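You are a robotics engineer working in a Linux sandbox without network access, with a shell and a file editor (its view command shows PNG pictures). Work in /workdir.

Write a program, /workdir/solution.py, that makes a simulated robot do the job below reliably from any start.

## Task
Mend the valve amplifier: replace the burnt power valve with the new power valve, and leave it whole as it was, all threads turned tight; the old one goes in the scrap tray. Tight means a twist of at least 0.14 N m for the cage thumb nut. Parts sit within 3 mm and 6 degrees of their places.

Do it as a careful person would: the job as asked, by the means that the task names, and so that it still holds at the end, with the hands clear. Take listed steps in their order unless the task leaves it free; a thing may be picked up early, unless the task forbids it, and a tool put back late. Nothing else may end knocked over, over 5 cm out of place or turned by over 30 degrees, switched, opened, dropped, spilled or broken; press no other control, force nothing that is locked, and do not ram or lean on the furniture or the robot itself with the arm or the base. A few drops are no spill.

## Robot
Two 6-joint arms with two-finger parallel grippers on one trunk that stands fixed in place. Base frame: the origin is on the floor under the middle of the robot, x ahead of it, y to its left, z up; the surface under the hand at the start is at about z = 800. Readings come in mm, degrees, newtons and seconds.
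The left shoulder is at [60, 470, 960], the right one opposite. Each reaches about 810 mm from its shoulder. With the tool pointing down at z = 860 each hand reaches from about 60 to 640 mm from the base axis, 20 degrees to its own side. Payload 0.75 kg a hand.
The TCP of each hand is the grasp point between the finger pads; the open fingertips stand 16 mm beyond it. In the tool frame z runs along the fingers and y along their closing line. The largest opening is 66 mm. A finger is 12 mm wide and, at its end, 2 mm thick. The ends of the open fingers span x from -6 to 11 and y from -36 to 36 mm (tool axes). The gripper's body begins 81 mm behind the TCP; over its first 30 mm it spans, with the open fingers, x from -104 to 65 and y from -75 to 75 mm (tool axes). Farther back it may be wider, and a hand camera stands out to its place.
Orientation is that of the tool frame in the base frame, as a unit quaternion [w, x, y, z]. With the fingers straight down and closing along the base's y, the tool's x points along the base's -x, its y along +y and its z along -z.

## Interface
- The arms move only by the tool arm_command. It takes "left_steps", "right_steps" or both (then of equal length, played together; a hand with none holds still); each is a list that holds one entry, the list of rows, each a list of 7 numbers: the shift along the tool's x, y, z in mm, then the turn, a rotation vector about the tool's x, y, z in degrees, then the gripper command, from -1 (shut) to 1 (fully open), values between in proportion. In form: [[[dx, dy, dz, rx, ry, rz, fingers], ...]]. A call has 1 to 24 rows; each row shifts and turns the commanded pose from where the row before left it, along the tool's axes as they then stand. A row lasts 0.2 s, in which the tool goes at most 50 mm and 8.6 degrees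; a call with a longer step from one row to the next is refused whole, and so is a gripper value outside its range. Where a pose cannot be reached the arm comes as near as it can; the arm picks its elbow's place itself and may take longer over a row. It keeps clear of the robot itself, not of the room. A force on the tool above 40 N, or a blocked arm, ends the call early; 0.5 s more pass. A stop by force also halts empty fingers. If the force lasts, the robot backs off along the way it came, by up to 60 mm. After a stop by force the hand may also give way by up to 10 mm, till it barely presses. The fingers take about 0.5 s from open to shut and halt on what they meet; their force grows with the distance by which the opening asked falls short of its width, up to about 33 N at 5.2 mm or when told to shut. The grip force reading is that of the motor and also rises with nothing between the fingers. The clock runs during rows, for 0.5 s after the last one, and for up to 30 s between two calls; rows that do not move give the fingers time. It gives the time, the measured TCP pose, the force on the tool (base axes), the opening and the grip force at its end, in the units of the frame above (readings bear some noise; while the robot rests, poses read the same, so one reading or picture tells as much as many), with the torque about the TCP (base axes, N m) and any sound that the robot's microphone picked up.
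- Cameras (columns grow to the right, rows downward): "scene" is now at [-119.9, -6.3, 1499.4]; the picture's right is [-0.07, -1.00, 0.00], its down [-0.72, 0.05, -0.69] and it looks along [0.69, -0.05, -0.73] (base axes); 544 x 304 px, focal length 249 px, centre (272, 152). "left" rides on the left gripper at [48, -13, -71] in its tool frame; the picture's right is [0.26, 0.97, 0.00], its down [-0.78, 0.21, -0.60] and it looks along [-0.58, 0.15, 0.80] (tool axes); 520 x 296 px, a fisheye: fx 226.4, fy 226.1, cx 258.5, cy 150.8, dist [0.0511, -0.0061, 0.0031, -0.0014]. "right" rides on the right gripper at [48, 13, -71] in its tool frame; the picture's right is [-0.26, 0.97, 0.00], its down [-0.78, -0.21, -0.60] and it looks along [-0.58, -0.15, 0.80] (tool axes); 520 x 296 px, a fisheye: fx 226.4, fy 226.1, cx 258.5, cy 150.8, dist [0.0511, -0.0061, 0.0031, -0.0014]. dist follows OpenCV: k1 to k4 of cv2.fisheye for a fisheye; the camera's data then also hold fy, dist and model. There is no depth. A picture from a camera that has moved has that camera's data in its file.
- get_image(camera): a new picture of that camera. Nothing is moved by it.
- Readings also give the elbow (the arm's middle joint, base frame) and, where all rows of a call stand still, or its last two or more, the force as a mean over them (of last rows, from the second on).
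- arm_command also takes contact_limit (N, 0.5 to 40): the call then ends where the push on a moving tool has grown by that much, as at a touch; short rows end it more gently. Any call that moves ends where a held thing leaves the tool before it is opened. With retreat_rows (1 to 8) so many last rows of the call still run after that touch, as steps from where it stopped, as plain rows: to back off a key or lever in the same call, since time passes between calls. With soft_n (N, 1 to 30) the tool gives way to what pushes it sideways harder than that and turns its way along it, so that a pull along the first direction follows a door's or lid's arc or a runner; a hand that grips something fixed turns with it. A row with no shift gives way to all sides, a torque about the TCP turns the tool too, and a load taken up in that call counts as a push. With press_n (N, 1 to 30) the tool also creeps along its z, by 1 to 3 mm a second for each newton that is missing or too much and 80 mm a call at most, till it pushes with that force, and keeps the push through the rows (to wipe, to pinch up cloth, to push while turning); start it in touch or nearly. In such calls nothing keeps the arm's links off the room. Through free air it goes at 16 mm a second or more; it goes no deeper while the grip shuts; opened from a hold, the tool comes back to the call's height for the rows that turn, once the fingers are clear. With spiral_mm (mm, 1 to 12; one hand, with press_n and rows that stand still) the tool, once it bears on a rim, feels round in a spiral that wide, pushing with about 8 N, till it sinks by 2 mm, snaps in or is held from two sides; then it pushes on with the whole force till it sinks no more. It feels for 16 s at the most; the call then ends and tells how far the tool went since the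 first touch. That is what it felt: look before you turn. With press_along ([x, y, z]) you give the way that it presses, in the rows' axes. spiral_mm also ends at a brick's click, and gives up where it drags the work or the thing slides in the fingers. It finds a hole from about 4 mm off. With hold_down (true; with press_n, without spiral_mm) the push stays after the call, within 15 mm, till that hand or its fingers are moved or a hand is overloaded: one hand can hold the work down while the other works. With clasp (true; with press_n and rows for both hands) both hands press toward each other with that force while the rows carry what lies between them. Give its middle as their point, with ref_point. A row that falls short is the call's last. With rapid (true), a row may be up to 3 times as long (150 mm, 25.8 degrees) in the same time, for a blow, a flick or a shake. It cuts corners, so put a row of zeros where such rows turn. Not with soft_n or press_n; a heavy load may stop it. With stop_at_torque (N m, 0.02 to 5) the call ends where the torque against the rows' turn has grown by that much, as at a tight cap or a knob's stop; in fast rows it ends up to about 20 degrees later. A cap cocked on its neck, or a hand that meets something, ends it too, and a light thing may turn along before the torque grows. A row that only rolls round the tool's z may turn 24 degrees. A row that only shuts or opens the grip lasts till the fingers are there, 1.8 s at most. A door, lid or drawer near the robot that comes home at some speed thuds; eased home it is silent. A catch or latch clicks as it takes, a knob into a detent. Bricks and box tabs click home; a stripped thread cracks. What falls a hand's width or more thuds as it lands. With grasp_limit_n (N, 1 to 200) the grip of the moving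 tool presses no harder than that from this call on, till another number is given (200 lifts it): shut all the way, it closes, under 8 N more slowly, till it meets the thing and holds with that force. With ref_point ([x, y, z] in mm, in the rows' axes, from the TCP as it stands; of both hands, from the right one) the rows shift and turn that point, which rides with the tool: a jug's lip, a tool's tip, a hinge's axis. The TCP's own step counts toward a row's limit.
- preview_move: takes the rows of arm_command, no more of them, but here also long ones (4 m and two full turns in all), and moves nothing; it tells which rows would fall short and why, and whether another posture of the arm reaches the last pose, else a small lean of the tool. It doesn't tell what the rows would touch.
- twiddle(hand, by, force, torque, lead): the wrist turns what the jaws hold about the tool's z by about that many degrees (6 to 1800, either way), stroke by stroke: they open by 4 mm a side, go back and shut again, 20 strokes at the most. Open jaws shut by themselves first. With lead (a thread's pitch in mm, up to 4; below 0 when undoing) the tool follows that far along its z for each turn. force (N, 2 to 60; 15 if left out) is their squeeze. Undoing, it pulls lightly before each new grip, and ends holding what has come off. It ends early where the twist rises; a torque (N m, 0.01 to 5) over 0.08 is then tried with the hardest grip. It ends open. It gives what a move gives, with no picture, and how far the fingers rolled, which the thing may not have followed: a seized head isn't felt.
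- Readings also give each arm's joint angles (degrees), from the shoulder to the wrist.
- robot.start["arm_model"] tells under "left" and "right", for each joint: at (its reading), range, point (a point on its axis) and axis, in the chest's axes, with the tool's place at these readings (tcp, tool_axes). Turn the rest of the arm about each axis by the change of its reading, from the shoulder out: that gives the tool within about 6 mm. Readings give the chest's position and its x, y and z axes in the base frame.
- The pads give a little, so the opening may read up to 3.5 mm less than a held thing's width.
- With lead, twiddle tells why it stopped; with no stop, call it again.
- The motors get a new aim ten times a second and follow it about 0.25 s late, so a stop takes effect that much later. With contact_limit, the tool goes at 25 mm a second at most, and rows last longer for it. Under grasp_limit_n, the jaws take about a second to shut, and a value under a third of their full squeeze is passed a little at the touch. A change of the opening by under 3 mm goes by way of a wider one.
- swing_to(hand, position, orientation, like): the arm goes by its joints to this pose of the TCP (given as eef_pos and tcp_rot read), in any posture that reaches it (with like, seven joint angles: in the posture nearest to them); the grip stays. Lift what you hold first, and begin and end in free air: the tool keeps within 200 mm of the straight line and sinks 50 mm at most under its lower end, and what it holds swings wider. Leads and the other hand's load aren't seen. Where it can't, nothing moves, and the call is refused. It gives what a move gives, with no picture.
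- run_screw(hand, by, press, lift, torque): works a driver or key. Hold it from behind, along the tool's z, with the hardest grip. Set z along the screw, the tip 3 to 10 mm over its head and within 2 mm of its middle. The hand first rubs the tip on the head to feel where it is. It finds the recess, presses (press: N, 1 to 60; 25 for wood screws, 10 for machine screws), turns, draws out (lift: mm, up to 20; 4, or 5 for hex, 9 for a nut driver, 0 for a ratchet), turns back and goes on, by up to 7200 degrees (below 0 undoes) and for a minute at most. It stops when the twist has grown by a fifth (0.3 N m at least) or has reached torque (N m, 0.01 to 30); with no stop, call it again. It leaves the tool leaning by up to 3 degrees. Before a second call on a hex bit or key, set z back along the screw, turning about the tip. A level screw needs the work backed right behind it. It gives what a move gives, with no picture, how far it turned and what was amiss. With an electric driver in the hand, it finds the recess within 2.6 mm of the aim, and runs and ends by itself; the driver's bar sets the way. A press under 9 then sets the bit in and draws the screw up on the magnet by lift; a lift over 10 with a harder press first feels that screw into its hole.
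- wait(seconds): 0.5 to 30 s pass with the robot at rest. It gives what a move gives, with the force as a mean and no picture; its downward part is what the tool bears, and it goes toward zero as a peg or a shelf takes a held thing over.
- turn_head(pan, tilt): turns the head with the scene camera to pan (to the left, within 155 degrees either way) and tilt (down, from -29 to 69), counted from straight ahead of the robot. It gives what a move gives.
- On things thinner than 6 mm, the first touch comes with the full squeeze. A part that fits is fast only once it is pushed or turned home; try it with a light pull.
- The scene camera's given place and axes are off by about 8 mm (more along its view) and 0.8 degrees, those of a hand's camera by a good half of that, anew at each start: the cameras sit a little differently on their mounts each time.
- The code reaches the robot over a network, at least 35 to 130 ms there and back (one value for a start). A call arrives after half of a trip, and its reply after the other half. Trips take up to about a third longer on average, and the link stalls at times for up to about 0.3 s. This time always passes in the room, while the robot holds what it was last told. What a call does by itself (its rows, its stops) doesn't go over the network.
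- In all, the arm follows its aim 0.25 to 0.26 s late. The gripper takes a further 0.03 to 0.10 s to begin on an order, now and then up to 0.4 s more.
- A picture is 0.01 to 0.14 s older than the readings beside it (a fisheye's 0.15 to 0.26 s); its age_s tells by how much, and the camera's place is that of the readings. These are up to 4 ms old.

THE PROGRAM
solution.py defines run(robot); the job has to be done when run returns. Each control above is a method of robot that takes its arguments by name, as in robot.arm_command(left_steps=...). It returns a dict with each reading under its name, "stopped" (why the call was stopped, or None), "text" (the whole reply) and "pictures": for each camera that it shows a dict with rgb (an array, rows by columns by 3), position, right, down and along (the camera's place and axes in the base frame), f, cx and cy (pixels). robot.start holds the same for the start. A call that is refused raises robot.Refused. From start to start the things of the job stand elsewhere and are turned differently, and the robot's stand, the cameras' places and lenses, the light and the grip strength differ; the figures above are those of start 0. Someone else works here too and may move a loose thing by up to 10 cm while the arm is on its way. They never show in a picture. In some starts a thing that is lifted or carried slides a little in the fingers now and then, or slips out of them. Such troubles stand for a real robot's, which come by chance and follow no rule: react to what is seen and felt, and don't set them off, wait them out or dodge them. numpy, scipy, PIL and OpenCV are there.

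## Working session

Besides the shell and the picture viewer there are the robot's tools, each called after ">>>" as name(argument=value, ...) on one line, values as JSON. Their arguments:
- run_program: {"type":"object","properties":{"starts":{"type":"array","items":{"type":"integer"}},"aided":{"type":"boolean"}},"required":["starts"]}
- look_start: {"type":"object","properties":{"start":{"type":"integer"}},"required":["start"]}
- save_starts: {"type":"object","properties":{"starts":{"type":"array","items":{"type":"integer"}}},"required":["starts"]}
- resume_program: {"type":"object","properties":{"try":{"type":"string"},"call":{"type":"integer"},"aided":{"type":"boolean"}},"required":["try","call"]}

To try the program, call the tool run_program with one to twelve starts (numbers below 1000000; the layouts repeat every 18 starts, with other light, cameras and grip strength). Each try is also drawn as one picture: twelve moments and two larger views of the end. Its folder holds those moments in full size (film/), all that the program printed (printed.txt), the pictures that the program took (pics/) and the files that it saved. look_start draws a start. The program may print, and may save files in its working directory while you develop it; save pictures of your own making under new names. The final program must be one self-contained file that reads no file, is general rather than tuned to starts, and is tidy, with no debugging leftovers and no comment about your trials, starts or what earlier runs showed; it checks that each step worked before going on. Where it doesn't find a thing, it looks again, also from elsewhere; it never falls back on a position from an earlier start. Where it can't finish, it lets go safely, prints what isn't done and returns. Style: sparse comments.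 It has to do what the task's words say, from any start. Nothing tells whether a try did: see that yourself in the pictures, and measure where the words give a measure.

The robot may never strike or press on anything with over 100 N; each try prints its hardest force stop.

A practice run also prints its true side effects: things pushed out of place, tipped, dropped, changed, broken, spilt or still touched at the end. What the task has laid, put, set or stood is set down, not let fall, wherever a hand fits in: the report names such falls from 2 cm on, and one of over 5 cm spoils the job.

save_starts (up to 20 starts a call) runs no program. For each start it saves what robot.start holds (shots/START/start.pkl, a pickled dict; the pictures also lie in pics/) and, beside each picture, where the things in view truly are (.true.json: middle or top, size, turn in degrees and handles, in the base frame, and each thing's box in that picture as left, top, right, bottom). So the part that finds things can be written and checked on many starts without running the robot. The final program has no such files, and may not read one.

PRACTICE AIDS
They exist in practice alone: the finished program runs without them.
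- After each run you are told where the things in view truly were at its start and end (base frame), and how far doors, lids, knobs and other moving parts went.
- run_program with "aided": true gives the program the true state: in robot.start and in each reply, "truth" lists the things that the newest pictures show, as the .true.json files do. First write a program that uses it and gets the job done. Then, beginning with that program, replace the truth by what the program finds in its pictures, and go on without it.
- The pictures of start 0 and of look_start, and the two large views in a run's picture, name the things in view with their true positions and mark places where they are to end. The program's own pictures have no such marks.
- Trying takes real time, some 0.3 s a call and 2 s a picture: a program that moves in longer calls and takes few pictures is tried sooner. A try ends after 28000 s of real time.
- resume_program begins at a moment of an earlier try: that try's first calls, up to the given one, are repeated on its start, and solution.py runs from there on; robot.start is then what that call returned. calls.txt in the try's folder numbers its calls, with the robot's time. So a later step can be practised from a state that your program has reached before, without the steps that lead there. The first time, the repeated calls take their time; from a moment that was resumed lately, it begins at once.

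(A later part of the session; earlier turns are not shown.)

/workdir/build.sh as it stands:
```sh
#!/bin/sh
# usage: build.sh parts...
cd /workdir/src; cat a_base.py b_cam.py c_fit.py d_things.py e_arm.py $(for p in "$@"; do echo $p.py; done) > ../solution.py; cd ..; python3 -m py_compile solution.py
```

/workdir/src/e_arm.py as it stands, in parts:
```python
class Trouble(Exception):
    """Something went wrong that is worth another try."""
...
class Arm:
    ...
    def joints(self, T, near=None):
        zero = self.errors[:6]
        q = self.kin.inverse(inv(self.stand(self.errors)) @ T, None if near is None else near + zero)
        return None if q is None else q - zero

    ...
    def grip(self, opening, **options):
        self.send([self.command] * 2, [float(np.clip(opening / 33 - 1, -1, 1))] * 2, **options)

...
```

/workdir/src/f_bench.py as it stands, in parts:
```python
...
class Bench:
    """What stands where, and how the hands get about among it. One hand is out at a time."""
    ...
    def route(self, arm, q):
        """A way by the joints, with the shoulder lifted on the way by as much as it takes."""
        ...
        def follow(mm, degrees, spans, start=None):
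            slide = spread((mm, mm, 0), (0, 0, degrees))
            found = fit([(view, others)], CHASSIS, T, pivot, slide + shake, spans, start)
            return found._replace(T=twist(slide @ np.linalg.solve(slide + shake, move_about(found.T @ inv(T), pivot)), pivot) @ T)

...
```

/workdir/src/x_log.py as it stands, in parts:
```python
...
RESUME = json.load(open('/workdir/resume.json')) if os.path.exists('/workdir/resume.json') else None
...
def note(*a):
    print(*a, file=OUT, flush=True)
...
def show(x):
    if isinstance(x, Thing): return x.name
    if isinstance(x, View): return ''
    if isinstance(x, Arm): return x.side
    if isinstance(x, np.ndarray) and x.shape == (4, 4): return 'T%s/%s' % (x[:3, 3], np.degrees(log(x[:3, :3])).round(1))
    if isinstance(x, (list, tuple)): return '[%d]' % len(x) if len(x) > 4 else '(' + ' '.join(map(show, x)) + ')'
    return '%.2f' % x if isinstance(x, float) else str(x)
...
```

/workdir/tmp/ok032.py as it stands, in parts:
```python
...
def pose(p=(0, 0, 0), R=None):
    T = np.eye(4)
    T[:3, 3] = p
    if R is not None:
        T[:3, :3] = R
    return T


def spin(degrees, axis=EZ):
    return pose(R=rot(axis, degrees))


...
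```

View /workdir/tmp/a.png

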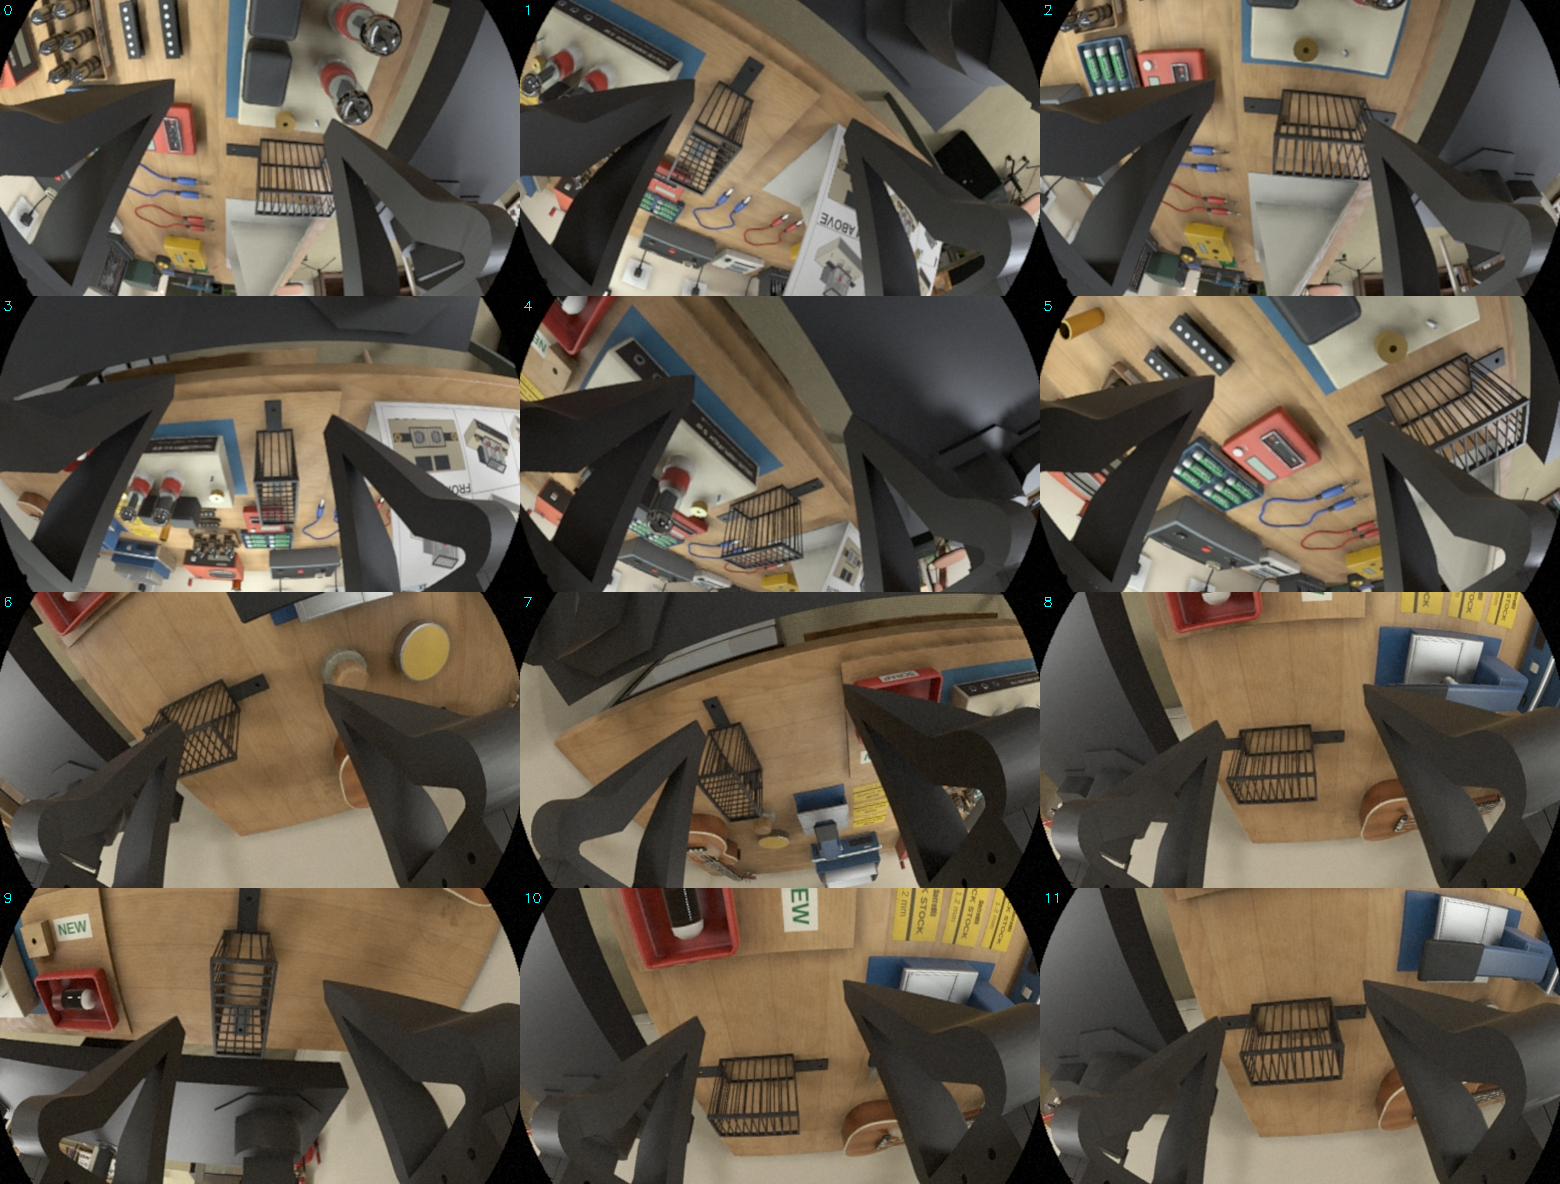

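```bash
cd /workdir && export OMP_NUM_THREADS=1 && cat > src/x_fault.py <<'E'


FAULT = list(RESUME[3:]) if RESUME else []
_bring = Bench.bring
def bring(self, arm, T, opening=None):
    held = [t for t in self.things if t.arm is arm]
    for f in FAULT:
        if f[0] == 'drop' and held and f[1] in held[0].name:
            FAULT.remove(f)
            path = self.route(arm, arm.joints(T)); k = max(1, int(len(path) * f[2]))
            arm.follow(path[:k], free=False); note('DROP at', show(arm.tool @ held[0].held))
            arm.grip(66); arm.grip(0)
            return arm.follow(path[k:]) if k < len(path) else None
        if f[0] == 'shift' and (f[5] == 'any' or held):
            FAULT.remove(f)
            t = [t for t in self.things if f[1] in t.name][0]
            t.T = pose((f[2], f[3], 0)) @ t.T @ spin(f[4]); t.scenes = []; note('SHIFT', t.name)
            raise Trouble('injected')
    return _bring(self, arm, T, opening)
Bench.bring = bring
E
echo '["032_start243", 266, 10, ["shift","tray",30,-70,15,"held"], ["drop","new valve",0.5]]' > resume.json; ./build.sh f_bench g_hands h_job x_log x_fault
```

```text
(no output)
```

>>> resume_program(try="032_start243", call=266)

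```text
start 243: the program ran to its end; ended at 1199 s after 245 calls; force stops 0; side effects: none; picture: runs/041_start243/film.png
truly, at the start (base frame, mm): valve cage middle [355.0, 180.0, 900.0], turned -90.0 degrees; power valve middle [355.0, 207.0, 895.0], turned -90.0 degrees; power valve middle [521.0, 14.0, 815.0], turned 27.0 degrees; cage thumb nut middle [355.0, 268.0, 864.0], turned -90.0 degrees; cage thumb nut middle [355.0, 92.0, 864.0], turned -90.0 degrees; burnt power valve middle [355.0, 153.0, 895.0], turned -90.0 degrees; scrap tray top [320.0, -20.0, 813.0], turned -90.0 degrees; scrap tray middle [320.0, -20.0, 821.0], turned -90.0 degrees; valve amplifier middle [375.0, 180.0, 854.0], turned -90.0 degrees; amplifier service board middle [360.0, 180.0, 812.0], turned -90.0 degrees; pick punch lever middle [553.0, -150.0, 880.0], turned to -0.0 degrees (shut 0.0, open 10.0); plastic card middle [540.0, -40.0, 801.0], turned -89.0 degrees; guitar bridge middle [530.0, 75.0, 806.0], turned -90.0 degrees; cell tester middle [550.0, 330.0, 814.0], turned -90.0 degrees; pickup bobbin middle [525.0, 190.0, 807.0], turned -87.0 degrees; jack plug middle [518.0, 450.0, 807.0], turned -90.0 degrees
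truly, at the end (base frame, mm): valve cage middle [355.0, 414.0, 856.0], turned -4.0 degrees; power valve middle [354.0, 207.0, 895.0], turned -91.0 degrees; power valve middle [353.0, 153.0, 895.0], turned -81.0 degrees; cage thumb nut middle [390.0, 268.0, 860.0], turned -3.0 degrees; cage thumb nut middle [387.0, 92.0, 860.0], turned -46.0 degrees; burnt power valve middle [323.0, -20.0, 827.0], turned 3.0 degrees; scrap tray top [320.0, -20.0, 813.0], turned -90.0 degrees; valve amplifier middle [373.0, 180.0, 854.0], turned -91.0 degrees; amplifier service board middle [360.0, 180.0, 812.0], turned -90.0 degrees; amplifier leaflet middle [370.0, 708.0, 933.0], turned -91.0 degrees
truly, parts that move: pick punch lever turns from 0 (shut) to 10 (open) degrees: -0 at the start, -0 to -0 on the way, -0 at the end; cell tester test button slides from 0 (shut) to 3 (open) mm: -0 at the start, -0 to -0 on the way, -0 at the end
trouble: injected
trouble: the scrap tray is not where it was
trouble: the new valve has slipped from the fingers
trouble: the new valve needs another grip
trouble: the cage is not where it was
trouble: the cage is out of reach
trouble: the cage is out of reach
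trouble: the cage is out of reach
trouble: the cage is out of reach
trouble: the cage is out of reach
trouble: the cage is out of reach
trouble: the cage is out of reach
trouble: the cage is out of reach
trouble: the cage is out of reach
Giving up, as the cage is out of reach. Not done: put the cage back; draw the hands clear.
```

```bash
cd /workdir && grep -v ' look ' runs/041_start243/notes.txt | grep -v 'check_held\|check(' | sed 's/  */ /g' | cut -c1-150
```

```text
== [266] t=0 step 6 tell which valve is burnt
== [268] t=649 step 7 put the burnt valve in the tray
 [270] tray_is_filled() -> False 0
 [270] plan(burnt valve scrap tray) -> (left T[-4.51 0. 55.15]/[ 0. 110. 0.] T[ -1.21 -27.22 855.5 ]/[-0. -0. 6.8] 1.00) T=T[ -1.21 -27.22 855.5 ]/[ 0
 [282] close(burnt valve left) -> None held=T[-4.53 0.01 55.09]/[ 0.1 110.1 -0. ] F [1.1 0.5 0.7] o 25.5
 [283] SOUND pop
SHIFT scrap tray
 [285] put !! Trouble('injected')
 [287] recover() -> None
== [287] t=694 step 7 put the burnt valve in the tray
 [291] check !! Trouble('the scrap tray is not where it was')
 [291] put !! Trouble('the scrap tray is not where it was')
 [293] recover() -> None
== [293] t=705 step 7 put the burnt valve in the tray
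 [301] confirm(scrap tray) -> True T=T[ -35.52 -199.68 808.33]/[ 0. -0. 89.8]
 [301] find(scrap tray) -> None T=T[ -35.52 -199.68 808.33]/[ 0. -0. 89.8]
 [316] lower(burnt valve 4) -> 1.06 held=T[-3.69 0.14 53.89]/[ 0.1 110.4 0. ] F [ 0.8 -1. 6.6] o 25.5
 [317] put(burnt valve scrap tray 0.00) -> left T=T[ -35.64 -238.39 828.03]/[-70.5 70.9 68.1]
 [321] tray_is_filled() -> True 143
== [321] t=762 step 8 fit the new valve
 [321] plan(new valve amplifier) -> (left T[-5.34 0. 46.29]/[ 0. 100. 0.] T[ 186.47 -200.42 817.24]/[-96.1 45.6 85. ] 1.00) T=T[ 186.47 -200.42 817.24
 [333] close(new valve left) -> None held=T[-5.06 -0.01 45.74]/[ -0.2 100.1 0. ] F [-0.9 -0.1 -0.6] o 25.6
DROP at T[ 79.34 -121.13 954.13]/[-59.4 21.8 51.4]
 [338] SOUND thud
 [341] put !! Trouble('the new valve has slipped from the fingers')
 [343] recover() -> None
== [343] t=810 step 8 fit the new valve
 [357] confirm(new valve) -> True T=T[147.34 48.27 815.22]/[ 69.8 70.5 -68.1]
 [357] find(new valve) -> None T=T[147.34 48.27 815.22]/[ 69.8 70.5 -68.1]
 [357] plan(new valve amplifier) -> None T=T[147.34 48.27 815.22]/[ 69.8 70.5 -68.1]
 [357] plan(new valve board) -> (left T[-18. 0. 45.3]/[ 0. 90. 0.] T[147.34 48.27 815.22]/[ 69.8 70.5 -68.1] 0.45) T=T[147.34 48.27 815.22]/[ 69.8 70.
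 [368] close(new valve left) -> None held=T[-17.92 0.02 45.39]/[ 0. 89.9 -0.1] F [-1.4 0.7 -0.2] o 25.0
 [386] lower(new valve 4) -> 0.69 held=T[-17.92 0.09 45.5 ]/[ 0. 89.8 -0. ] F [ 2.2 -1.5 8.5] o 25.0
 [387] put(new valve board) -> left T=T[ -5.52 -335. 815.68]/[ 112.5 -30.1 -108.6]
 [391] recover() -> None
== [391] t=928 step 8 fit the new valve
 [391] plan(new valve amplifier) -> (right T[-4.51 0. 55.15]/[ 0. 110. 0.] T[ -4.1 -338.35 815.76]/[-128.7 1.8 124.1] 1.00) T=T[ -4.1 -338.35 815.76]/
 [406] close(new valve right) -> None held=T[-4.65 -0.01 55.91]/[ -0.2 109.8 -0.1] F [ 0.6 -0.3 0.1] o 25.5
 [426] SOUND snap
 [428] lower(new valve 15) -> 0.30 held=T[-4.64 0.12 55.81]/[ -0.1 109.8 -0.1] F [-0.2 0.6 6.8] o 25.6
 [428] goes_in(new valve 11) -> True held=T[-4.64 0.12 55.81]/[ -0.1 109.8 -0.1]
 [429] put(new valve amplifier 11) -> right T=T[ -2.39 -26.71 855.5 ]/[ 0. 0. 89.1]
== [431] t=1000 step 9 put the cage back
 [431] plan(cage amplifier) -> (left T[ 0. -3.3 84. ]/[127.3 127.3 0. ] T[ 4.59 180.23 808.34]/[ 0. 0. 89.9] 1.00) T=T[ 4.59 180.23 808.34]/[ 0. 0. 89
 [436] check !! Trouble('the cage is not where it was')
 [438] recover() -> None
== [438] t=1016 step 9 put the cage back
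 [444] confirm(cage) -> True T=T[ 0.27 234.55 808.29]/[ 0. 0. 86.]
 [444] find(cage) -> None T=T[ 0.27 234.55 808.29]/[ 0. 0. 86.]
 [444] plan(cage amplifier) -> None T=T[ 0.27 234.55 808.29]/[ 0. 0. 86.]
 [444] plan(cage board) -> None T=T[ 0.27 234.55 808.29]/[ 0. 0. 86.]
 [446] recover() -> None
== [446] t=1037 step 9 put the cage back
 [452] confirm(cage) -> True T=T[ 0.27 234.9 808.31]/[ 0. 0. 86.1]
 [452] find(cage) -> None T=T[ 0.27 234.9 808.31]/[ 0. 0. 86.1]
 [452] plan(cage amplifier) -> None T=T[ 0.27 234.9 808.31]/[ 0. 0. 86.1]
 [452] plan(cage board) -> None T=T[ 0.27 234.9 808.31]/[ 0. 0. 86.1]
 [454] recover() -> None
== [454] t=1056 step 9 put the cage back
 [460] confirm(cage) -> True T=T[ 0.03 234.4 808.29]/[ 0. 0. 86.1]
 [460] find(cage) -> None T=T[ 0.03 234.4 808.29]/[ 0. 0. 86.1]
 [460] plan(cage amplifier) -> None T=T[ 0.03 234.4 808.29]/[ 0. 0. 86.1]
 [460] plan(cage board) -> None T=T[ 0.03 234.4 808.29]/[ 0. 0. 86.1]
 [462] recover() -> None
== [462] t=1075 step 9 put the cage back
 [468] confirm(cage) -> True T=T[ 0.12 234.6 808.29]/[ 0. 0. 86.]
 [468] find(cage) -> None T=T[ 0.12 234.6 808.29]/[ 0. 0. 86.]
 [468] plan(cage amplifier) -> None T=T[ 0.12 234.6 808.29]/[ 0. 0. 86.]
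 [468] plan(cage board) -> None T=T[ 0.12 234.6 808.29]/[ 0. 0. 86.]
 [470] recover() -> None
== [470] t=1094 step 9 put the cage back
 [476] confirm(cage) -> True T=T[ -0.12 234.54 808.3 ]/[ 0. 0. 86.1]
 [476] find(cage) -> None T=T[ -0.12 234.54 808.3 ]/[ 0. 0. 86.1]
 [476] plan(cage amplifier) -> None T=T[ -0.12 234.54 808.3 ]/[ 0. 0. 86.1]
 [476] plan(cage board) -> None T=T[ -0.12 234.54 808.3 ]/[ 0. 0. 86.1]
 [478] recover() -> None
== [478] t=1114 step 9 put the cage back
 [484] confirm(cage) -> True T=T[ 0.11 234.79 808.3 ]/[-0. 0. 86.1]
 [484] find(cage) -> None T=T[ 0.11 234.79 808.3 ]/[-0. 0. 86.1]
 [484] plan(cage amplifier) -> None T=T[ 0.11 234.79 808.3 ]/[-0. 0. 86.1]
 [484] plan(cage board) -> None T=T[ 0.11 234.79 808.3 ]/[-0. 0. 86.1]
 [486] recover() -> None
== [486] t=1133 step 9 put the cage back
 [492] confirm(cage) -> True T=T[ 0.06 234.65 808.29]/[ 0. 0. 85.9]
 [492] find(cage) -> None T=T[ 0.06 234.65 808.29]/[ 0. 0. 85.9]
 [492] plan(cage amplifier) -> None T=T[ 0.06 234.65 808.29]/[ 0. 0. 85.9]
 [492] plan(cage board) -> None T=T[ 0.06 234.65 808.29]/[ 0. 0. 85.9]
 [494] recover() -> None
== [494] t=1154 step 9 put the cage back
 [500] confirm(cage) -> True T=T[ 0.24 234.62 808.3 ]/[ 0. 0. 86.]
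 [500] find(cage) -> None T=T[ 0.24 234.62 808.3 ]/[ 0. 0. 86.]
 [500] plan(cage amplifier) -> None T=T[ 0.24 234.62 808.3 ]/[ 0. 0. 86.]
 [500] plan(cage board) -> None T=T[ 0.24 234.62 808.3 ]/[ 0. 0. 86.]
 [502] recover() -> None
== [502] t=1174 step 9 put the cage back
 [508] confirm(cage) -> True T=T[ 0.16 234.64 808.3 ]/[-0. 0. 86.]
 [508] find(cage) -> None T=T[ 0.16 234.64 808.3 ]/[-0. 0. 86.]
 [508] plan(cage amplifier) -> None T=T[ 0.16 234.64 808.3 ]/[-0. 0. 86.]
 [508] plan(cage board) -> None T=T[ 0.16 234.64 808.3 ]/[-0. 0. 86.]
 [510] recover() -> None
calls 511 cpu 156.124128685 clock 1198.7
```

```bash
cd /workdir && ls && cat resume.json && wc -l src/*.py && cat build.sh
```

```text
__pycache__
ampfit.py
ampfit2.py
amptest.py
boardtest.py
build.sh
bundle.py
bundle0.py
bundle2.py
bundle3.py
bundle4.py
cagefit.py
dbg.py
dettest.py
dev.py
fingerfit.py
fingerfit2.py
kin.py
lag.py
lag2.py
mont.py
motion.py
old
pics
plantest.py
replay.py
resume.json
runs
shapefit.py
shapefit2.py
shots
solution.py
src
start0
t.py
t_12.py
t_12b.py
t_12c.py
t_12d.py
t_12e.py
t_12f.py
t_12g.py
t_cage.py
t_cage2.py
t_cast.py
t_check.py
t_force.py
t_hand.py
t_hand2.py
t_mc.py
t_mosaic.py
t_plate.py
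t_punch.py
t_punch2.py
t_punch3.py
t_slides.py
t_tray.py
tmp
tr2.py
tr3.py
trueread.py
up.py
["032_start243", 266, 10, ["shift","tray",30,-70,15,"held"], ["drop","new valve",0.5]]
   131 src/a_base.py
    52 src/b_cam.py
   277 src/c_fit.py
   167 src/d_things.py
   172 src/e_arm.py
   258 src/f_bench.py
   204 src/g_hands.py
   284 src/h_job.py
    40 src/x_arm0.py
    20 src/x_common.py
    26 src/x_exp1.py
    12 src/x_exp10.py
    26 src/x_exp11.py
    33 src/x_exp12.py
    19 src/x_exp13.py
    24 src/x_exp14.py
     6 src/x_exp15.py
    15 src/x_exp16.py
    53 src/x_exp2.py
    29 src/x_exp3.py
    36 src/x_exp4.py
    26 src/x_exp5.py
    45 src/x_exp6.py
    43 src/x_exp7.py
    29 src/x_exp8.py
    12 src/x_exp9.py
    20 src/x_fault.py
   117 src/x_log.py
    30 src/x_old_things.py
    13 src/x_peck.py
    27 src/x_survey.py
    24 src/x_survey2.py
     6 src/x_trace.py
  2276 total
#!/bin/sh
# usage: build.sh parts...
cd /workdir/src; cat a_base.py b_cam.py c_fit.py d_things.py e_arm.py $(for p in "$@"; do echo $p.py; done) > ../solution.py; cd ..; python3 -m py_compile solution.py
```

```bash
cd /workdir && cat src/a_base.py src/b_cam.py src/c_fit.py
```

```text
import copy
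import itertools
from collections import namedtuple
from functools import partial

import cv2
import numpy as np
from scipy import ndimage
from scipy.linalg import block_diag
from scipy.spatial import ConvexHull
from scipy.spatial.transform import Rotation

SIDES = ("left", "right")
DOWN = np.diag([-1.0, 1.0, -1.0])
EX, EY, EZ = np.eye(3)


def unit(v):
    return np.asarray(v, float) / np.linalg.norm(v)


def rot(axis, degrees):
    return Rotation.from_rotvec(unit(axis) * np.radians(degrees)).as_matrix()


def exp(w):
    return cv2.Rodrigues(np.asarray(w, float))[0]


def log(R):
    return Rotation.from_matrix(R).as_rotvec()


def angle(R):
    return np.degrees(np.linalg.norm(log(R)))


def pose(p=(0, 0, 0), R=None):
    T = np.eye(4)
    T[:3, 3] = p
    if R is not None:
        T[:3, :3] = R
    return T


def spin(degrees, axis=EZ):
    return pose(R=rot(axis, degrees))


def raised(T, mm):
    return pose(EZ * mm) @ T


def backed(T, mm):
    return T @ pose(EZ * -mm)


def inv(T):
    return pose(-T[:3, :3].T @ T[:3, 3], T[:3, :3].T)


def apply(T, points):
    return np.asarray(points, float) @ T[:3, :3].T + T[:3, 3]


def blend(A, B, t):
    return pose(A[:3, 3] + t * (B[:3, 3] - A[:3, 3]), A[:3, :3] @ exp(t * log(A[:3, :3].T @ B[:3, :3])))


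def wrap(a):
    return (np.asarray(a) + 180.0) % 360.0 - 180.0


class Kinematics:
    """A yaw joint, two pitch joints and a ball wrist; angles in degrees."""

    UPPER, OFFSET, FORE, TOOL = 300.0, 60.0, 300.0, 199.7

    def __init__(self, model, chest):
        used = [0, 1, 3, 4, 5, 6]
        self.shoulder = np.array(model["point"][1]) + chest
        self.sign = np.sign(model["axis"][0][2])
        self.low, self.high = np.array(model["range"])[used].T

    def frames(self, q):
        s = self.sign
        R1 = exp(EZ * np.radians(s * q[0]))
        R2 = R1 @ exp(EY * np.radians(q[1]))
        R3 = R2 @ exp(EY * np.radians(q[2]))
        R4 = R3 @ exp(EZ * np.radians(s * q[3]))
        R5 = R4 @ exp(EY * np.radians(q[4]))
        R6 = R5 @ exp(EZ * np.radians(s * q[5]))
        elbow = self.shoulder + R2 @ [self.OFFSET, 0, self.UPPER]
        wrist = elbow + R3[:, 2] * self.FORE
        points = np.array([self.shoulder, self.shoulder, elbow, wrist, wrist, wrist])
        axes = np.array([s * EZ, R1[:, 1], R1[:, 1], s * R3[:, 2], R4[:, 1], s * R5[:, 2]])
        return pose(wrist + R6[:, 2] * self.TOOL, R6), points, axes

    def forward(self, q):
        return self.frames(q)[0]

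    def jacobian(self, q):
        T, points, axes = self.frames(q)
        return np.vstack([np.cross(axes, T[:3, 3] - points).T, axes.T])

    def inverse(self, T, near=None):
        """The joint angles for T, in the wrist posture of near; None if out of reach."""
        s = self.sign
        w = T[:3, 3] - T[:3, 2] * self.TOOL - self.shoulder
        upper, d = np.hypot(self.UPPER, self.OFFSET), np.linalg.norm(w)
        c = (d * d - upper ** 2 - self.FORE ** 2) / (2 * upper * self.FORE)
        if abs(c) >= 1:
            return None
        bend, skew = np.arccos(c), np.arctan2(self.OFFSET, self.UPPER)
        yaw = np.arctan2(w[1], w[0])
        pitch = np.arctan2(np.hypot(w[0], w[1]), w[2]) - np.arctan2(self.FORE * np.sin(bend), upper + self.FORE * c) - skew
        M = (exp(EZ * yaw) @ exp(EY * (pitch + bend + skew))).T @ T[:3, :3]
        a, b, c = np.degrees([np.arctan2(M[1, 2], M[0, 2]), np.arccos(np.clip(M[2, 2], -1, 1)), np.arctan2(M[2, 1], -M[2, 0])])
        first = np.degrees([s * yaw, pitch, bend + skew])
        q, flipped = np.r_[first, s * a, b, s * c], np.r_[first, wrap(s * a + 180), -b, wrap(s * c + 180)]
        if near is None:
            return q
        for option in (q, flipped):
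            option[3:] = near[3:] + wrap(option[3:] - near[3:])
        return min((q, flipped), key=lambda option: np.abs(option - near)[3:].sum())

    def margin(self, q):
        """Degrees left to the nearest joint limit or stretched posture."""
        if q is None:
            return -99.0
        return min((q - self.low).min(), (self.high - q).min(), q[2] - 24, abs(q[4]) - 8)


class View:
    """A picture with its lens; T is the camera's pose (x right, y down, z along)."""

    def __init__(self, picture):
        self.rgb = picture["rgb"].astype(np.float32)
        self.f = np.array([picture["f"], picture.get("fy", picture["f"])])
        self.c = np.array([picture["cx"], picture["cy"]])
        self.dist = np.array(picture["dist"]) if picture.get("model") == "fisheye" else None
        axes = np.array([picture["right"], picture["down"], picture["along"]]).T
        self.T = pose(picture["position"], Rotation.from_matrix(axes).as_matrix())
        self.size = np.array(self.rgb.shape[1::-1])
        self.smooth = cv2.GaussianBlur(self.rgb, (0, 0), 0.7)
        self.light = cv2.GaussianBlur((self.rgb / 255) ** 2.2, (0, 0), 0.6)
        self.tone = tones(self.smooth)
        wood = wood_tone(self.rgb)
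        self.cast = np.float32((4.9, 0, 0) if wood is None else wood - (0, 0.3, -0.4))

    def shows(self, pixels):
        inside = ((pixels > 2) & (pixels < self.size - 3)).all(-1)
        return inside if self.dist is None else inside & (((pixels - self.c) ** 2).sum(-1) < (1.1 * self.f[0]) ** 2)

    def bend(self, theta):
        t = theta * theta
        k = self.dist
        return theta * (1 + t * (k[0] + t * (k[1] + t * (k[2] + t * k[3]))))

    def lens(self, P):
        if self.dist is None:
            return P[..., :2] / np.maximum(P[..., 2:], 1e-6) * self.f + self.c
        r = np.hypot(P[..., 0], P[..., 1]) + 1e-9
        theta = np.arctan2(r, P[..., 2])
        scale = (self.bend(np.minimum(theta, 1.4)) + np.maximum(theta - 1.4, 0)) / r
        return P[..., :2] * scale[..., None] * self.f + self.c

    def project(self, points):
        return self.lens(apply(inv(self.T), points))

    def rays(self, pixels):
        m = (np.asarray(pixels, float) - self.c) / self.f
        r = np.linalg.norm(m, axis=-1, keepdims=True) + 1e-9
        if self.dist is None:
            theta = np.arctan(r)
        else:
            grid = np.linspace(0, 1.45, 400)
            theta = np.interp(r, self.bend(grid), grid)
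        return np.concatenate([m / r * np.sin(theta), np.cos(theta)], -1) @ self.T[:3, :3].T

    def on_plane(self, pixels, z):
        d = self.rays(pixels)
        return self.T[:3, 3] + d * ((z - self.T[2, 3]) / np.minimum(d[..., 2:], -1e-3))


# Surface colours as bounds on (log brightness, log red/green, log blue/green), with bare wood at (0, 0.3, -0.4).
COLOURS = {
    "blue": ((-1.5, -1.2, 0.02), (0.3, -0.14, 0.7)),
    "cream": ((-0.9, -0.08, -0.36), (1.0, 0.16, 0.0)),
    "wood": ((-0.9, 0.17, -0.62), (0.6, 0.5, -0.22)),
    "dark": ((-4.0, -0.1, -0.28), (-0.55, 0.22, 0.3)),
    "shade": ((-4.0, -0.3, -0.8), (-0.55, 0.6, 0.4)),
    "grey": ((-2.0, -0.1, -0.3), (1.0, 0.19, 0.2)),
    "steel": ((-2.0, -0.1, -0.3), (-0.1, 0.22, 0.2)),
    "brass": ((-1.1, 0.08, -1.5), (0.7, 0.5, -0.55)),
    "red": ((-2.2, 0.62, -0.52), (0.2, 2.0, 0.3)),
    "maroon": ((-2.2, 0.48, -0.4), (-0.5, 0.9, 0.1)),
    "smoke": ((-3.0, 0.1, -0.4), (-0.7, 0.36, 0.1)),
    "white": ((-0.1, -0.05, -0.2), (1.0, 0.14, 0.2)),
}
NAMES = list(COLOURS)
SOFTNESS = np.array([0.2, 0.07, 0.07], np.float32)


def tones(rgb):
    l = np.log(rgb + 12.0)
    return np.stack([l[..., 1], l[..., 0] - l[..., 1], l[..., 2] - l[..., 1]], -1)


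def likeness(tone, low, high):
    excess = np.maximum(np.maximum(low - tone, tone - high), 0) / SOFTNESS
    return np.exp(-0.5 * (excess ** 2).sum(-1))


def wood_tone(rgb):
    """The tone of the bench, which fills most of any picture taken downward."""
    t = tones(cv2.blur(rgb, (3, 3))[::2, ::2]).reshape(-1, 3)
    t = t[(t[:, 0] > 4.1) & (t[:, 0] < 5.45) & (t[:, 1] - t[:, 2] > 0.38) & (t[:, 1] < 0.6) & (t[:, 2] > -0.85)]
    return np.median(t, 0) if len(t) > 300 else None


class Solid:
    """The convex hull of some points, grown by a radius."""

    def __init__(self, points, colour, radius=0.0, weight=1.0):
        self.points, self.colour, self.radius, self.weight = np.array(points, float), colour, radius, weight
        planes = ConvexHull(self.points).equations
        self.planes = planes[np.unique(planes.round(4), axis=0, return_index=True)[1]]

    def at(self, T):
        other = copy.copy(self)
        other.points, other.planes = apply(T, self.points), self.planes @ inv(T)
        return other

    def hit(self, eye, rays):
        gap = self.planes[:, :3] @ eye + self.planes[:, 3] - 0.6 * self.radius
        slope = rays @ self.planes[:, :3].T
        t = -gap / np.where(slope == 0, 1e-12, slope)
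        near, far = np.where(slope < 0, t, 0).max(1), np.where(slope >= 0, t, np.inf).min(1)
        return np.where(near < far, near, np.inf)

    def outline(self, eye, step):
        """Points of the silhouette, about step radians apart, and their outward normals."""
        d = self.points - eye
        face = self.planes[np.argmax(self.planes[:, :3] @ eye + self.planes[:, 3]), :3]
        depth = -d @ face
        if depth.min() < 0.5:
            return np.zeros((0, 3)), np.zeros((0, 3))
        across = np.linalg.svd(face[None])[2][1:]
        a = d[ConvexHull(d @ across.T / depth[:, None]).vertices]
        b = np.roll(a, -1, 0)
        normals = np.cross(a, b)
        arcs = np.arctan2(np.linalg.norm(normals, axis=1), (a * b).sum(1))
        normals /= np.linalg.norm(normals, axis=1, keepdims=True) + 1e-12
        normals *= -np.sign((normals @ d.mean(0)).sum())
        ends = np.cumsum(arcs)
        s = np.arange(step / 2, ends[-1], step)
        k = np.searchsorted(ends, s)
        before, after = s - ends[k] + arcs[k], ends[k] - s
        wa, wb = np.sin(after) / np.linalg.norm(a[k], axis=1), np.sin(before) / np.linalg.norm(b[k], axis=1)
        P = (a[k] * wa[:, None] + b[k] * wb[:, None]) / (wa + wb)[:, None]
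        sharp = (normals * np.roll(normals, 1, 0)).sum(1) < 0.8
        keep = ~(sharp[k] & (before < 0.007)) & ~(np.roll(sharp, -1)[k] & (after < 0.007))
        return (eye + P + self.radius * normals[k])[keep], normals[k][keep]


def box(x, y, z, colour=None, radius=0.0, weight=1.0):
    spans = [(a + radius, b - radius) for a, b in (x, y, z)]
    return Solid(list(itertools.product(*spans)), colour, radius, weight)


def ring(r, z, x=0.0, y=0.0, n=24):
    a = np.arange(n) * 2 * np.pi / n
    return np.c_[x + r * np.cos(a), y + r * np.sin(a), np.full(n, float(z))]


def drum(r, z, colour=None, x=0.0, y=0.0, weight=1.0, n=24):
    return Solid(np.vstack([ring(r, h, x, y, n) for h in z]), colour, 0.0, weight)


def dome(r, z, colour, weight=1.0):
    rings = [ring(r * np.cos(t), z[1] - r + r * np.sin(t), n=16) for t in (0, 0.4, 0.8, 1.15, 1.45)]
    return Solid(np.vstack([ring(r, z[0], n=16)] + rings), colour, 0.0, weight)


def shell(solids, step):
    """Points all over the solids' surfaces."""
    points = [s.points for s in solids]
    for s in solids:
        for corners in s.points[ConvexHull(s.points).simplices]:
            n = int(np.ptp(corners, axis=0).max() / step * 1.5) + 1
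            points.append(np.array([(i, j, n - i - j) for i in range(n + 1) for j in range(n + 1 - i)]) @ corners / n)
    points = np.vstack(points)
    first = np.unique((points / step).round(), axis=0, return_index=True)[1]
    return points[np.union1d(first, np.arange(sum(len(s.points) for s in solids)))]


def placed(solids, T):
    return [s.at(T) for s in solids]


def sample(image, pixels):
    flat = pixels.reshape(len(pixels), -1, 2).astype(np.float32)
    return cv2.remap(image, flat, None, cv2.INTER_LINEAR, borderMode=cv2.BORDER_REPLICATE).reshape(pixels.shape[:-1] + image.shape[2:])


Edges = namedtuple("Edges", "points normals inner outer weight owner")


def visible_edges(view, solids, others, spacing=4.0):
    """Silhouette points of the solids that nothing hides, with the colours on their two sides."""
    eye, pixel = view.T[:3, 3], 1 / view.f[0]
    found = [s.outline(eye, spacing * pixel) if s.weight else (np.zeros((0, 3)),) * 2 for s in solids]
    P, N = (np.vstack(part) for part in zip(*found))
    owner = np.repeat(np.arange(len(solids)), [len(p) for p, _ in found])
    keep = view.shows(view.project(P))
    P, N, owner = P[keep], N[keep], owner[keep]
    distance = np.linalg.norm(P - eye, axis=1)
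    rays = (P - eye) / distance[:, None]
    everything, index = solids + others, np.arange(len(P))
    probes = np.vstack([rays - 2 * pixel * N, rays + 2.5 * pixel * N])
    depth = np.array([s.hit(eye, probes) for s in everything]).reshape(len(everything), 2, len(P))
    depth[owner, 0, index] = np.minimum(depth[owner, 0, index], distance) - 0.3
    depth[owner, 1, index] = np.inf
    colours = np.array([NAMES.index(s.colour) if s.colour else -1 for s in everything])
    behind = depth[:, 1].min(0)
    inner, outer = colours[owner], np.where(np.isfinite(behind), colours[depth[:, 1].argmin(0)], -1)
    keep = (depth[:, 0].argmin(0) == owner) & (behind > distance - 6) & (inner != outer)
    weight = np.array([s.weight for s in solids])[owner]
    return Edges(*(a[keep] for a in (P, N, inner, outer, weight, owner)))


def profiles_3d(view, edges, steps):
    reach = np.linalg.norm(edges.points - view.T[:3, 3], axis=1) / view.f[0]
    return edges.points[:, None] + edges.normals[:, None] * (reach[:, None] * steps)[..., None]


def fits_colours(edges, inside, outside):
    low, high = (np.array([c[i] for c in COLOURS.values()], np.float32)[:, None] for i in (0, 1))
    own, spilt = (likeness(tone, low[edges.inner], high[edges.inner]) for tone in (inside, outside))
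    behind, through = (likeness(tone, low[edges.outer], high[edges.outer]) for tone in (outside, inside))
    score = own * (1 - 0.85 * spilt) * np.where(edges.outer[:, None] < 0, 0.7, np.maximum(behind, 0.25))
    # Against the mat an edge shows even in deep shade.
    return np.maximum(score, 0.6 * (edges.outer[:, None] == NAMES.index("blue")) * behind * (1 - through))


def find_edges(view, edges, span):
    """How many pixels outward each edge really lies, and how well it shows."""
    steps = np.arange(-span - 2.5, span + 2.6, 0.5)
    pixels = view.project(profiles_3d(view, edges, steps))
    colour = sample(view.smooth, pixels)
    tone = tones(colour) - view.cast
    change = np.linalg.norm(colour[:, 6:-4] - colour[:, 4:-6], axis=2)
    level = colour[:, 5:-5].sum(2) / 3 + 25
    peak = np.zeros(change.shape, bool)
    peak[:, 1:-1] = (change[:, 1:-1] >= change[:, :-2]) & (change[:, 1:-1] > change[:, 2:])
    quality = peak * fits_colours(edges, tone[:, :-10], tone[:, 10:]) * np.clip(change / level / 0.12, 0, 1) ** 2
    quality *= view.shows(pixels[:, 5:-5])
    k = np.argmax(quality * np.sqrt(change) * np.exp(-0.5 * (steps[5:-5] / span) ** 2), 1)
    i = np.arange(len(k))
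    light = sample(view.light, pixels[i[:, None], k[:, None] + np.arange(11)])
    rise = np.diff(light, axis=1)
    slope = np.maximum((rise * rise[:, 3:7].sum(1, keepdims=True)).sum(2), 0) + 1e-12
    slope = np.maximum(slope - 0.5 * slope.max(1, keepdims=True), 0)
    return steps[5:-5][k] + slope @ np.arange(-2.25, 2.3, 0.5) / slope.sum(1), quality[i, k]


def twist(x, pivot):
    R = exp(x[3:])
    return pose(pivot + x[:3] - R @ pivot, R)


def edge_rows(view, edges, pivot):
    scale = view.f[0] / np.linalg.norm(edges.points - view.T[:3, 3], axis=1)
    return np.c_[edges.normals, np.cross(edges.points - pivot, edges.normals)] * scale[:, None]


def spread(mm, degrees, R=np.eye(3)):
    """A covariance of small moves, given along the axes R."""
    B = np.kron(np.eye(2), R) * np.r_[np.broadcast_to(mm, 3), np.radians(np.broadcast_to(degrees, 3))]
    return B @ B.T


def move_about(D, pivot):
    return np.r_[apply(D, pivot) - pivot, log(D[:3, :3])]


Fit = namedtuple("Fit", "T share count total cov")


def fit(scenes, solids, T0, pivot, prior, spans=(8, 5, 3, 2.5), start=None):
    """Moves the solids from the pose T0 onto their edges in the scenes, each a view with the other solids in it."""
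    stiffness = np.linalg.inv(prior)
    x = np.zeros(6) if start is None else move_about(start @ inv(T0), pivot)
    for span in spans:
        body = placed(solids, twist(x, pivot) @ T0)
        rows = []
        for view, others in scenes:
            edges = visible_edges(view, body, others)
            if len(edges.points):
                rows.append(np.c_[edge_rows(view, edges, pivot + x[:3]), np.array(find_edges(view, edges, span)).T, edges.weight])
        if not rows:
            return Fit(T0, 0.0, 0, 0, prior)
        rows = np.vstack(rows)
        # Close up, a pixel is finer than the shapes are known.
        grain = np.maximum(0.6 * np.linalg.norm(rows[:, :3], axis=1), 1)
        J, offset, quality, weight = rows[:, :6] / grain[:, None], rows[:, 6] / grain, rows[:, 7], rows[:, 8]
        step = np.zeros(6)
        for width in np.geomspace(span, max(0.5, span / 6), 6):
            w = weight * quality / (1 + ((offset - J @ step) / width) ** 2) ** 2 / max(1.0, span / 3) ** 2
            H = J.T @ (J * w[:, None]) + stiffness
            step = np.linalg.solve(H, J.T @ (w * offset) - stiffness @ x)
        x = np.r_[x[:3] + step[:3], log(exp(step[3:]) @ exp(x[3:]))]
    good = (np.abs(offset - J @ step) < 1.0) & (quality > 0.2)
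    return Fit(twist(x, pivot) @ T0, np.average(good, weights=weight), int(good.sum()), len(good), np.linalg.inv(H))


def best_move(view, solids, others, moves, pivot, gap=2.5, spacing=8.0):
    """Of many small moves about the pivot, the one that best lays the solids' edges on their colours."""
    edges = visible_edges(view, solids, others, spacing)
    if len(edges.points) < 6:
        return np.eye(4), 0.0
    scores = []
    for chunk in np.array_split(moves, len(moves) // 1000 + 1):
        turn = view.T[:3, :3].T @ Rotation.from_rotvec(chunk[:, 3:]).as_matrix()
        shift = apply(inv(view.T), pivot + chunk[:, :3])
        points = profiles_3d(view, edges, np.array([-gap, gap])) - pivot
        inside, outside = (view.lens(np.einsum("kij,nj->nki", turn, points[:, s]) + shift) for s in (0, 1))
        score = fits_colours(edges, *(sample(view.tone, p) - view.cast for p in (inside, outside)))
        scores.append(edges.weight @ (score * view.shows(inside)) / (edges.weight.sum() + 2))
    scores = np.concatenate(scores)
    return twist(moves[scores.argmax()], pivot), scores.max()


def resemblance(view, solids, others):
    """How well the picture's colours fill the solids, and how little the first one's colour spills round it."""
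    corners, eye = view.project(np.vstack([s.points for s in solids])), view.T[:3, 3]
    low, high = corners.min(0), corners.max(0)
    rim = 0.15 * np.ptp(view.project(solids[0].points), axis=0).max() + 2
    pixels = np.stack(np.meshgrid(*np.linspace(low - rim, high + rim, 48).T), -1).reshape(-1, 2)
    rays, tone = view.rays(pixels), sample(view.tone, pixels[:, None])[:, 0] - view.cast
    depth = np.array([s.hit(eye, rays) for s in solids])
    owner = np.where(np.isfinite(depth.min(0)), depth.argmin(0), -1)
    clear = view.shows(pixels)
    for other in others:
        front = other.hit(eye, rays)
        clear &= ~np.where(owner < 0, np.isfinite(front) & (other.colour == solids[0].colour), front < depth.min(0) - 8)
    fill = [likeness(tone, *np.float32(COLOURS[s.colour])) for s in solids]
    own = clear & (owner == 0)
    spilt = fill[0][clear & (owner < 0)].sum()
    score = fill[0][own].sum() / (own.sum() + spilt + 0.3 * (~clear & (owner == 0)).sum() + 1)
    rest = [fill[k][clear & (owner == k)] for k in range(1, len(solids))]
    return score * (sum(part.sum() for part in rest) + 4) / (sum(map(len, rest)) + 8) if rest else score ** 2


def lattice(spans, steps, R=np.eye(3)):
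    """Moves on a grid: three shifts in mm and three turns in degrees, along the axes R."""
    axes = [np.arange(-(a // b), a // b + 1) * b if a else [0.0] for a, b in zip(spans, steps)]
    grid = np.array(list(itertools.product(*axes)), float)
    return np.c_[grid[:, :3] @ R.T, np.radians(grid[:, 3:]) @ R.T]
```

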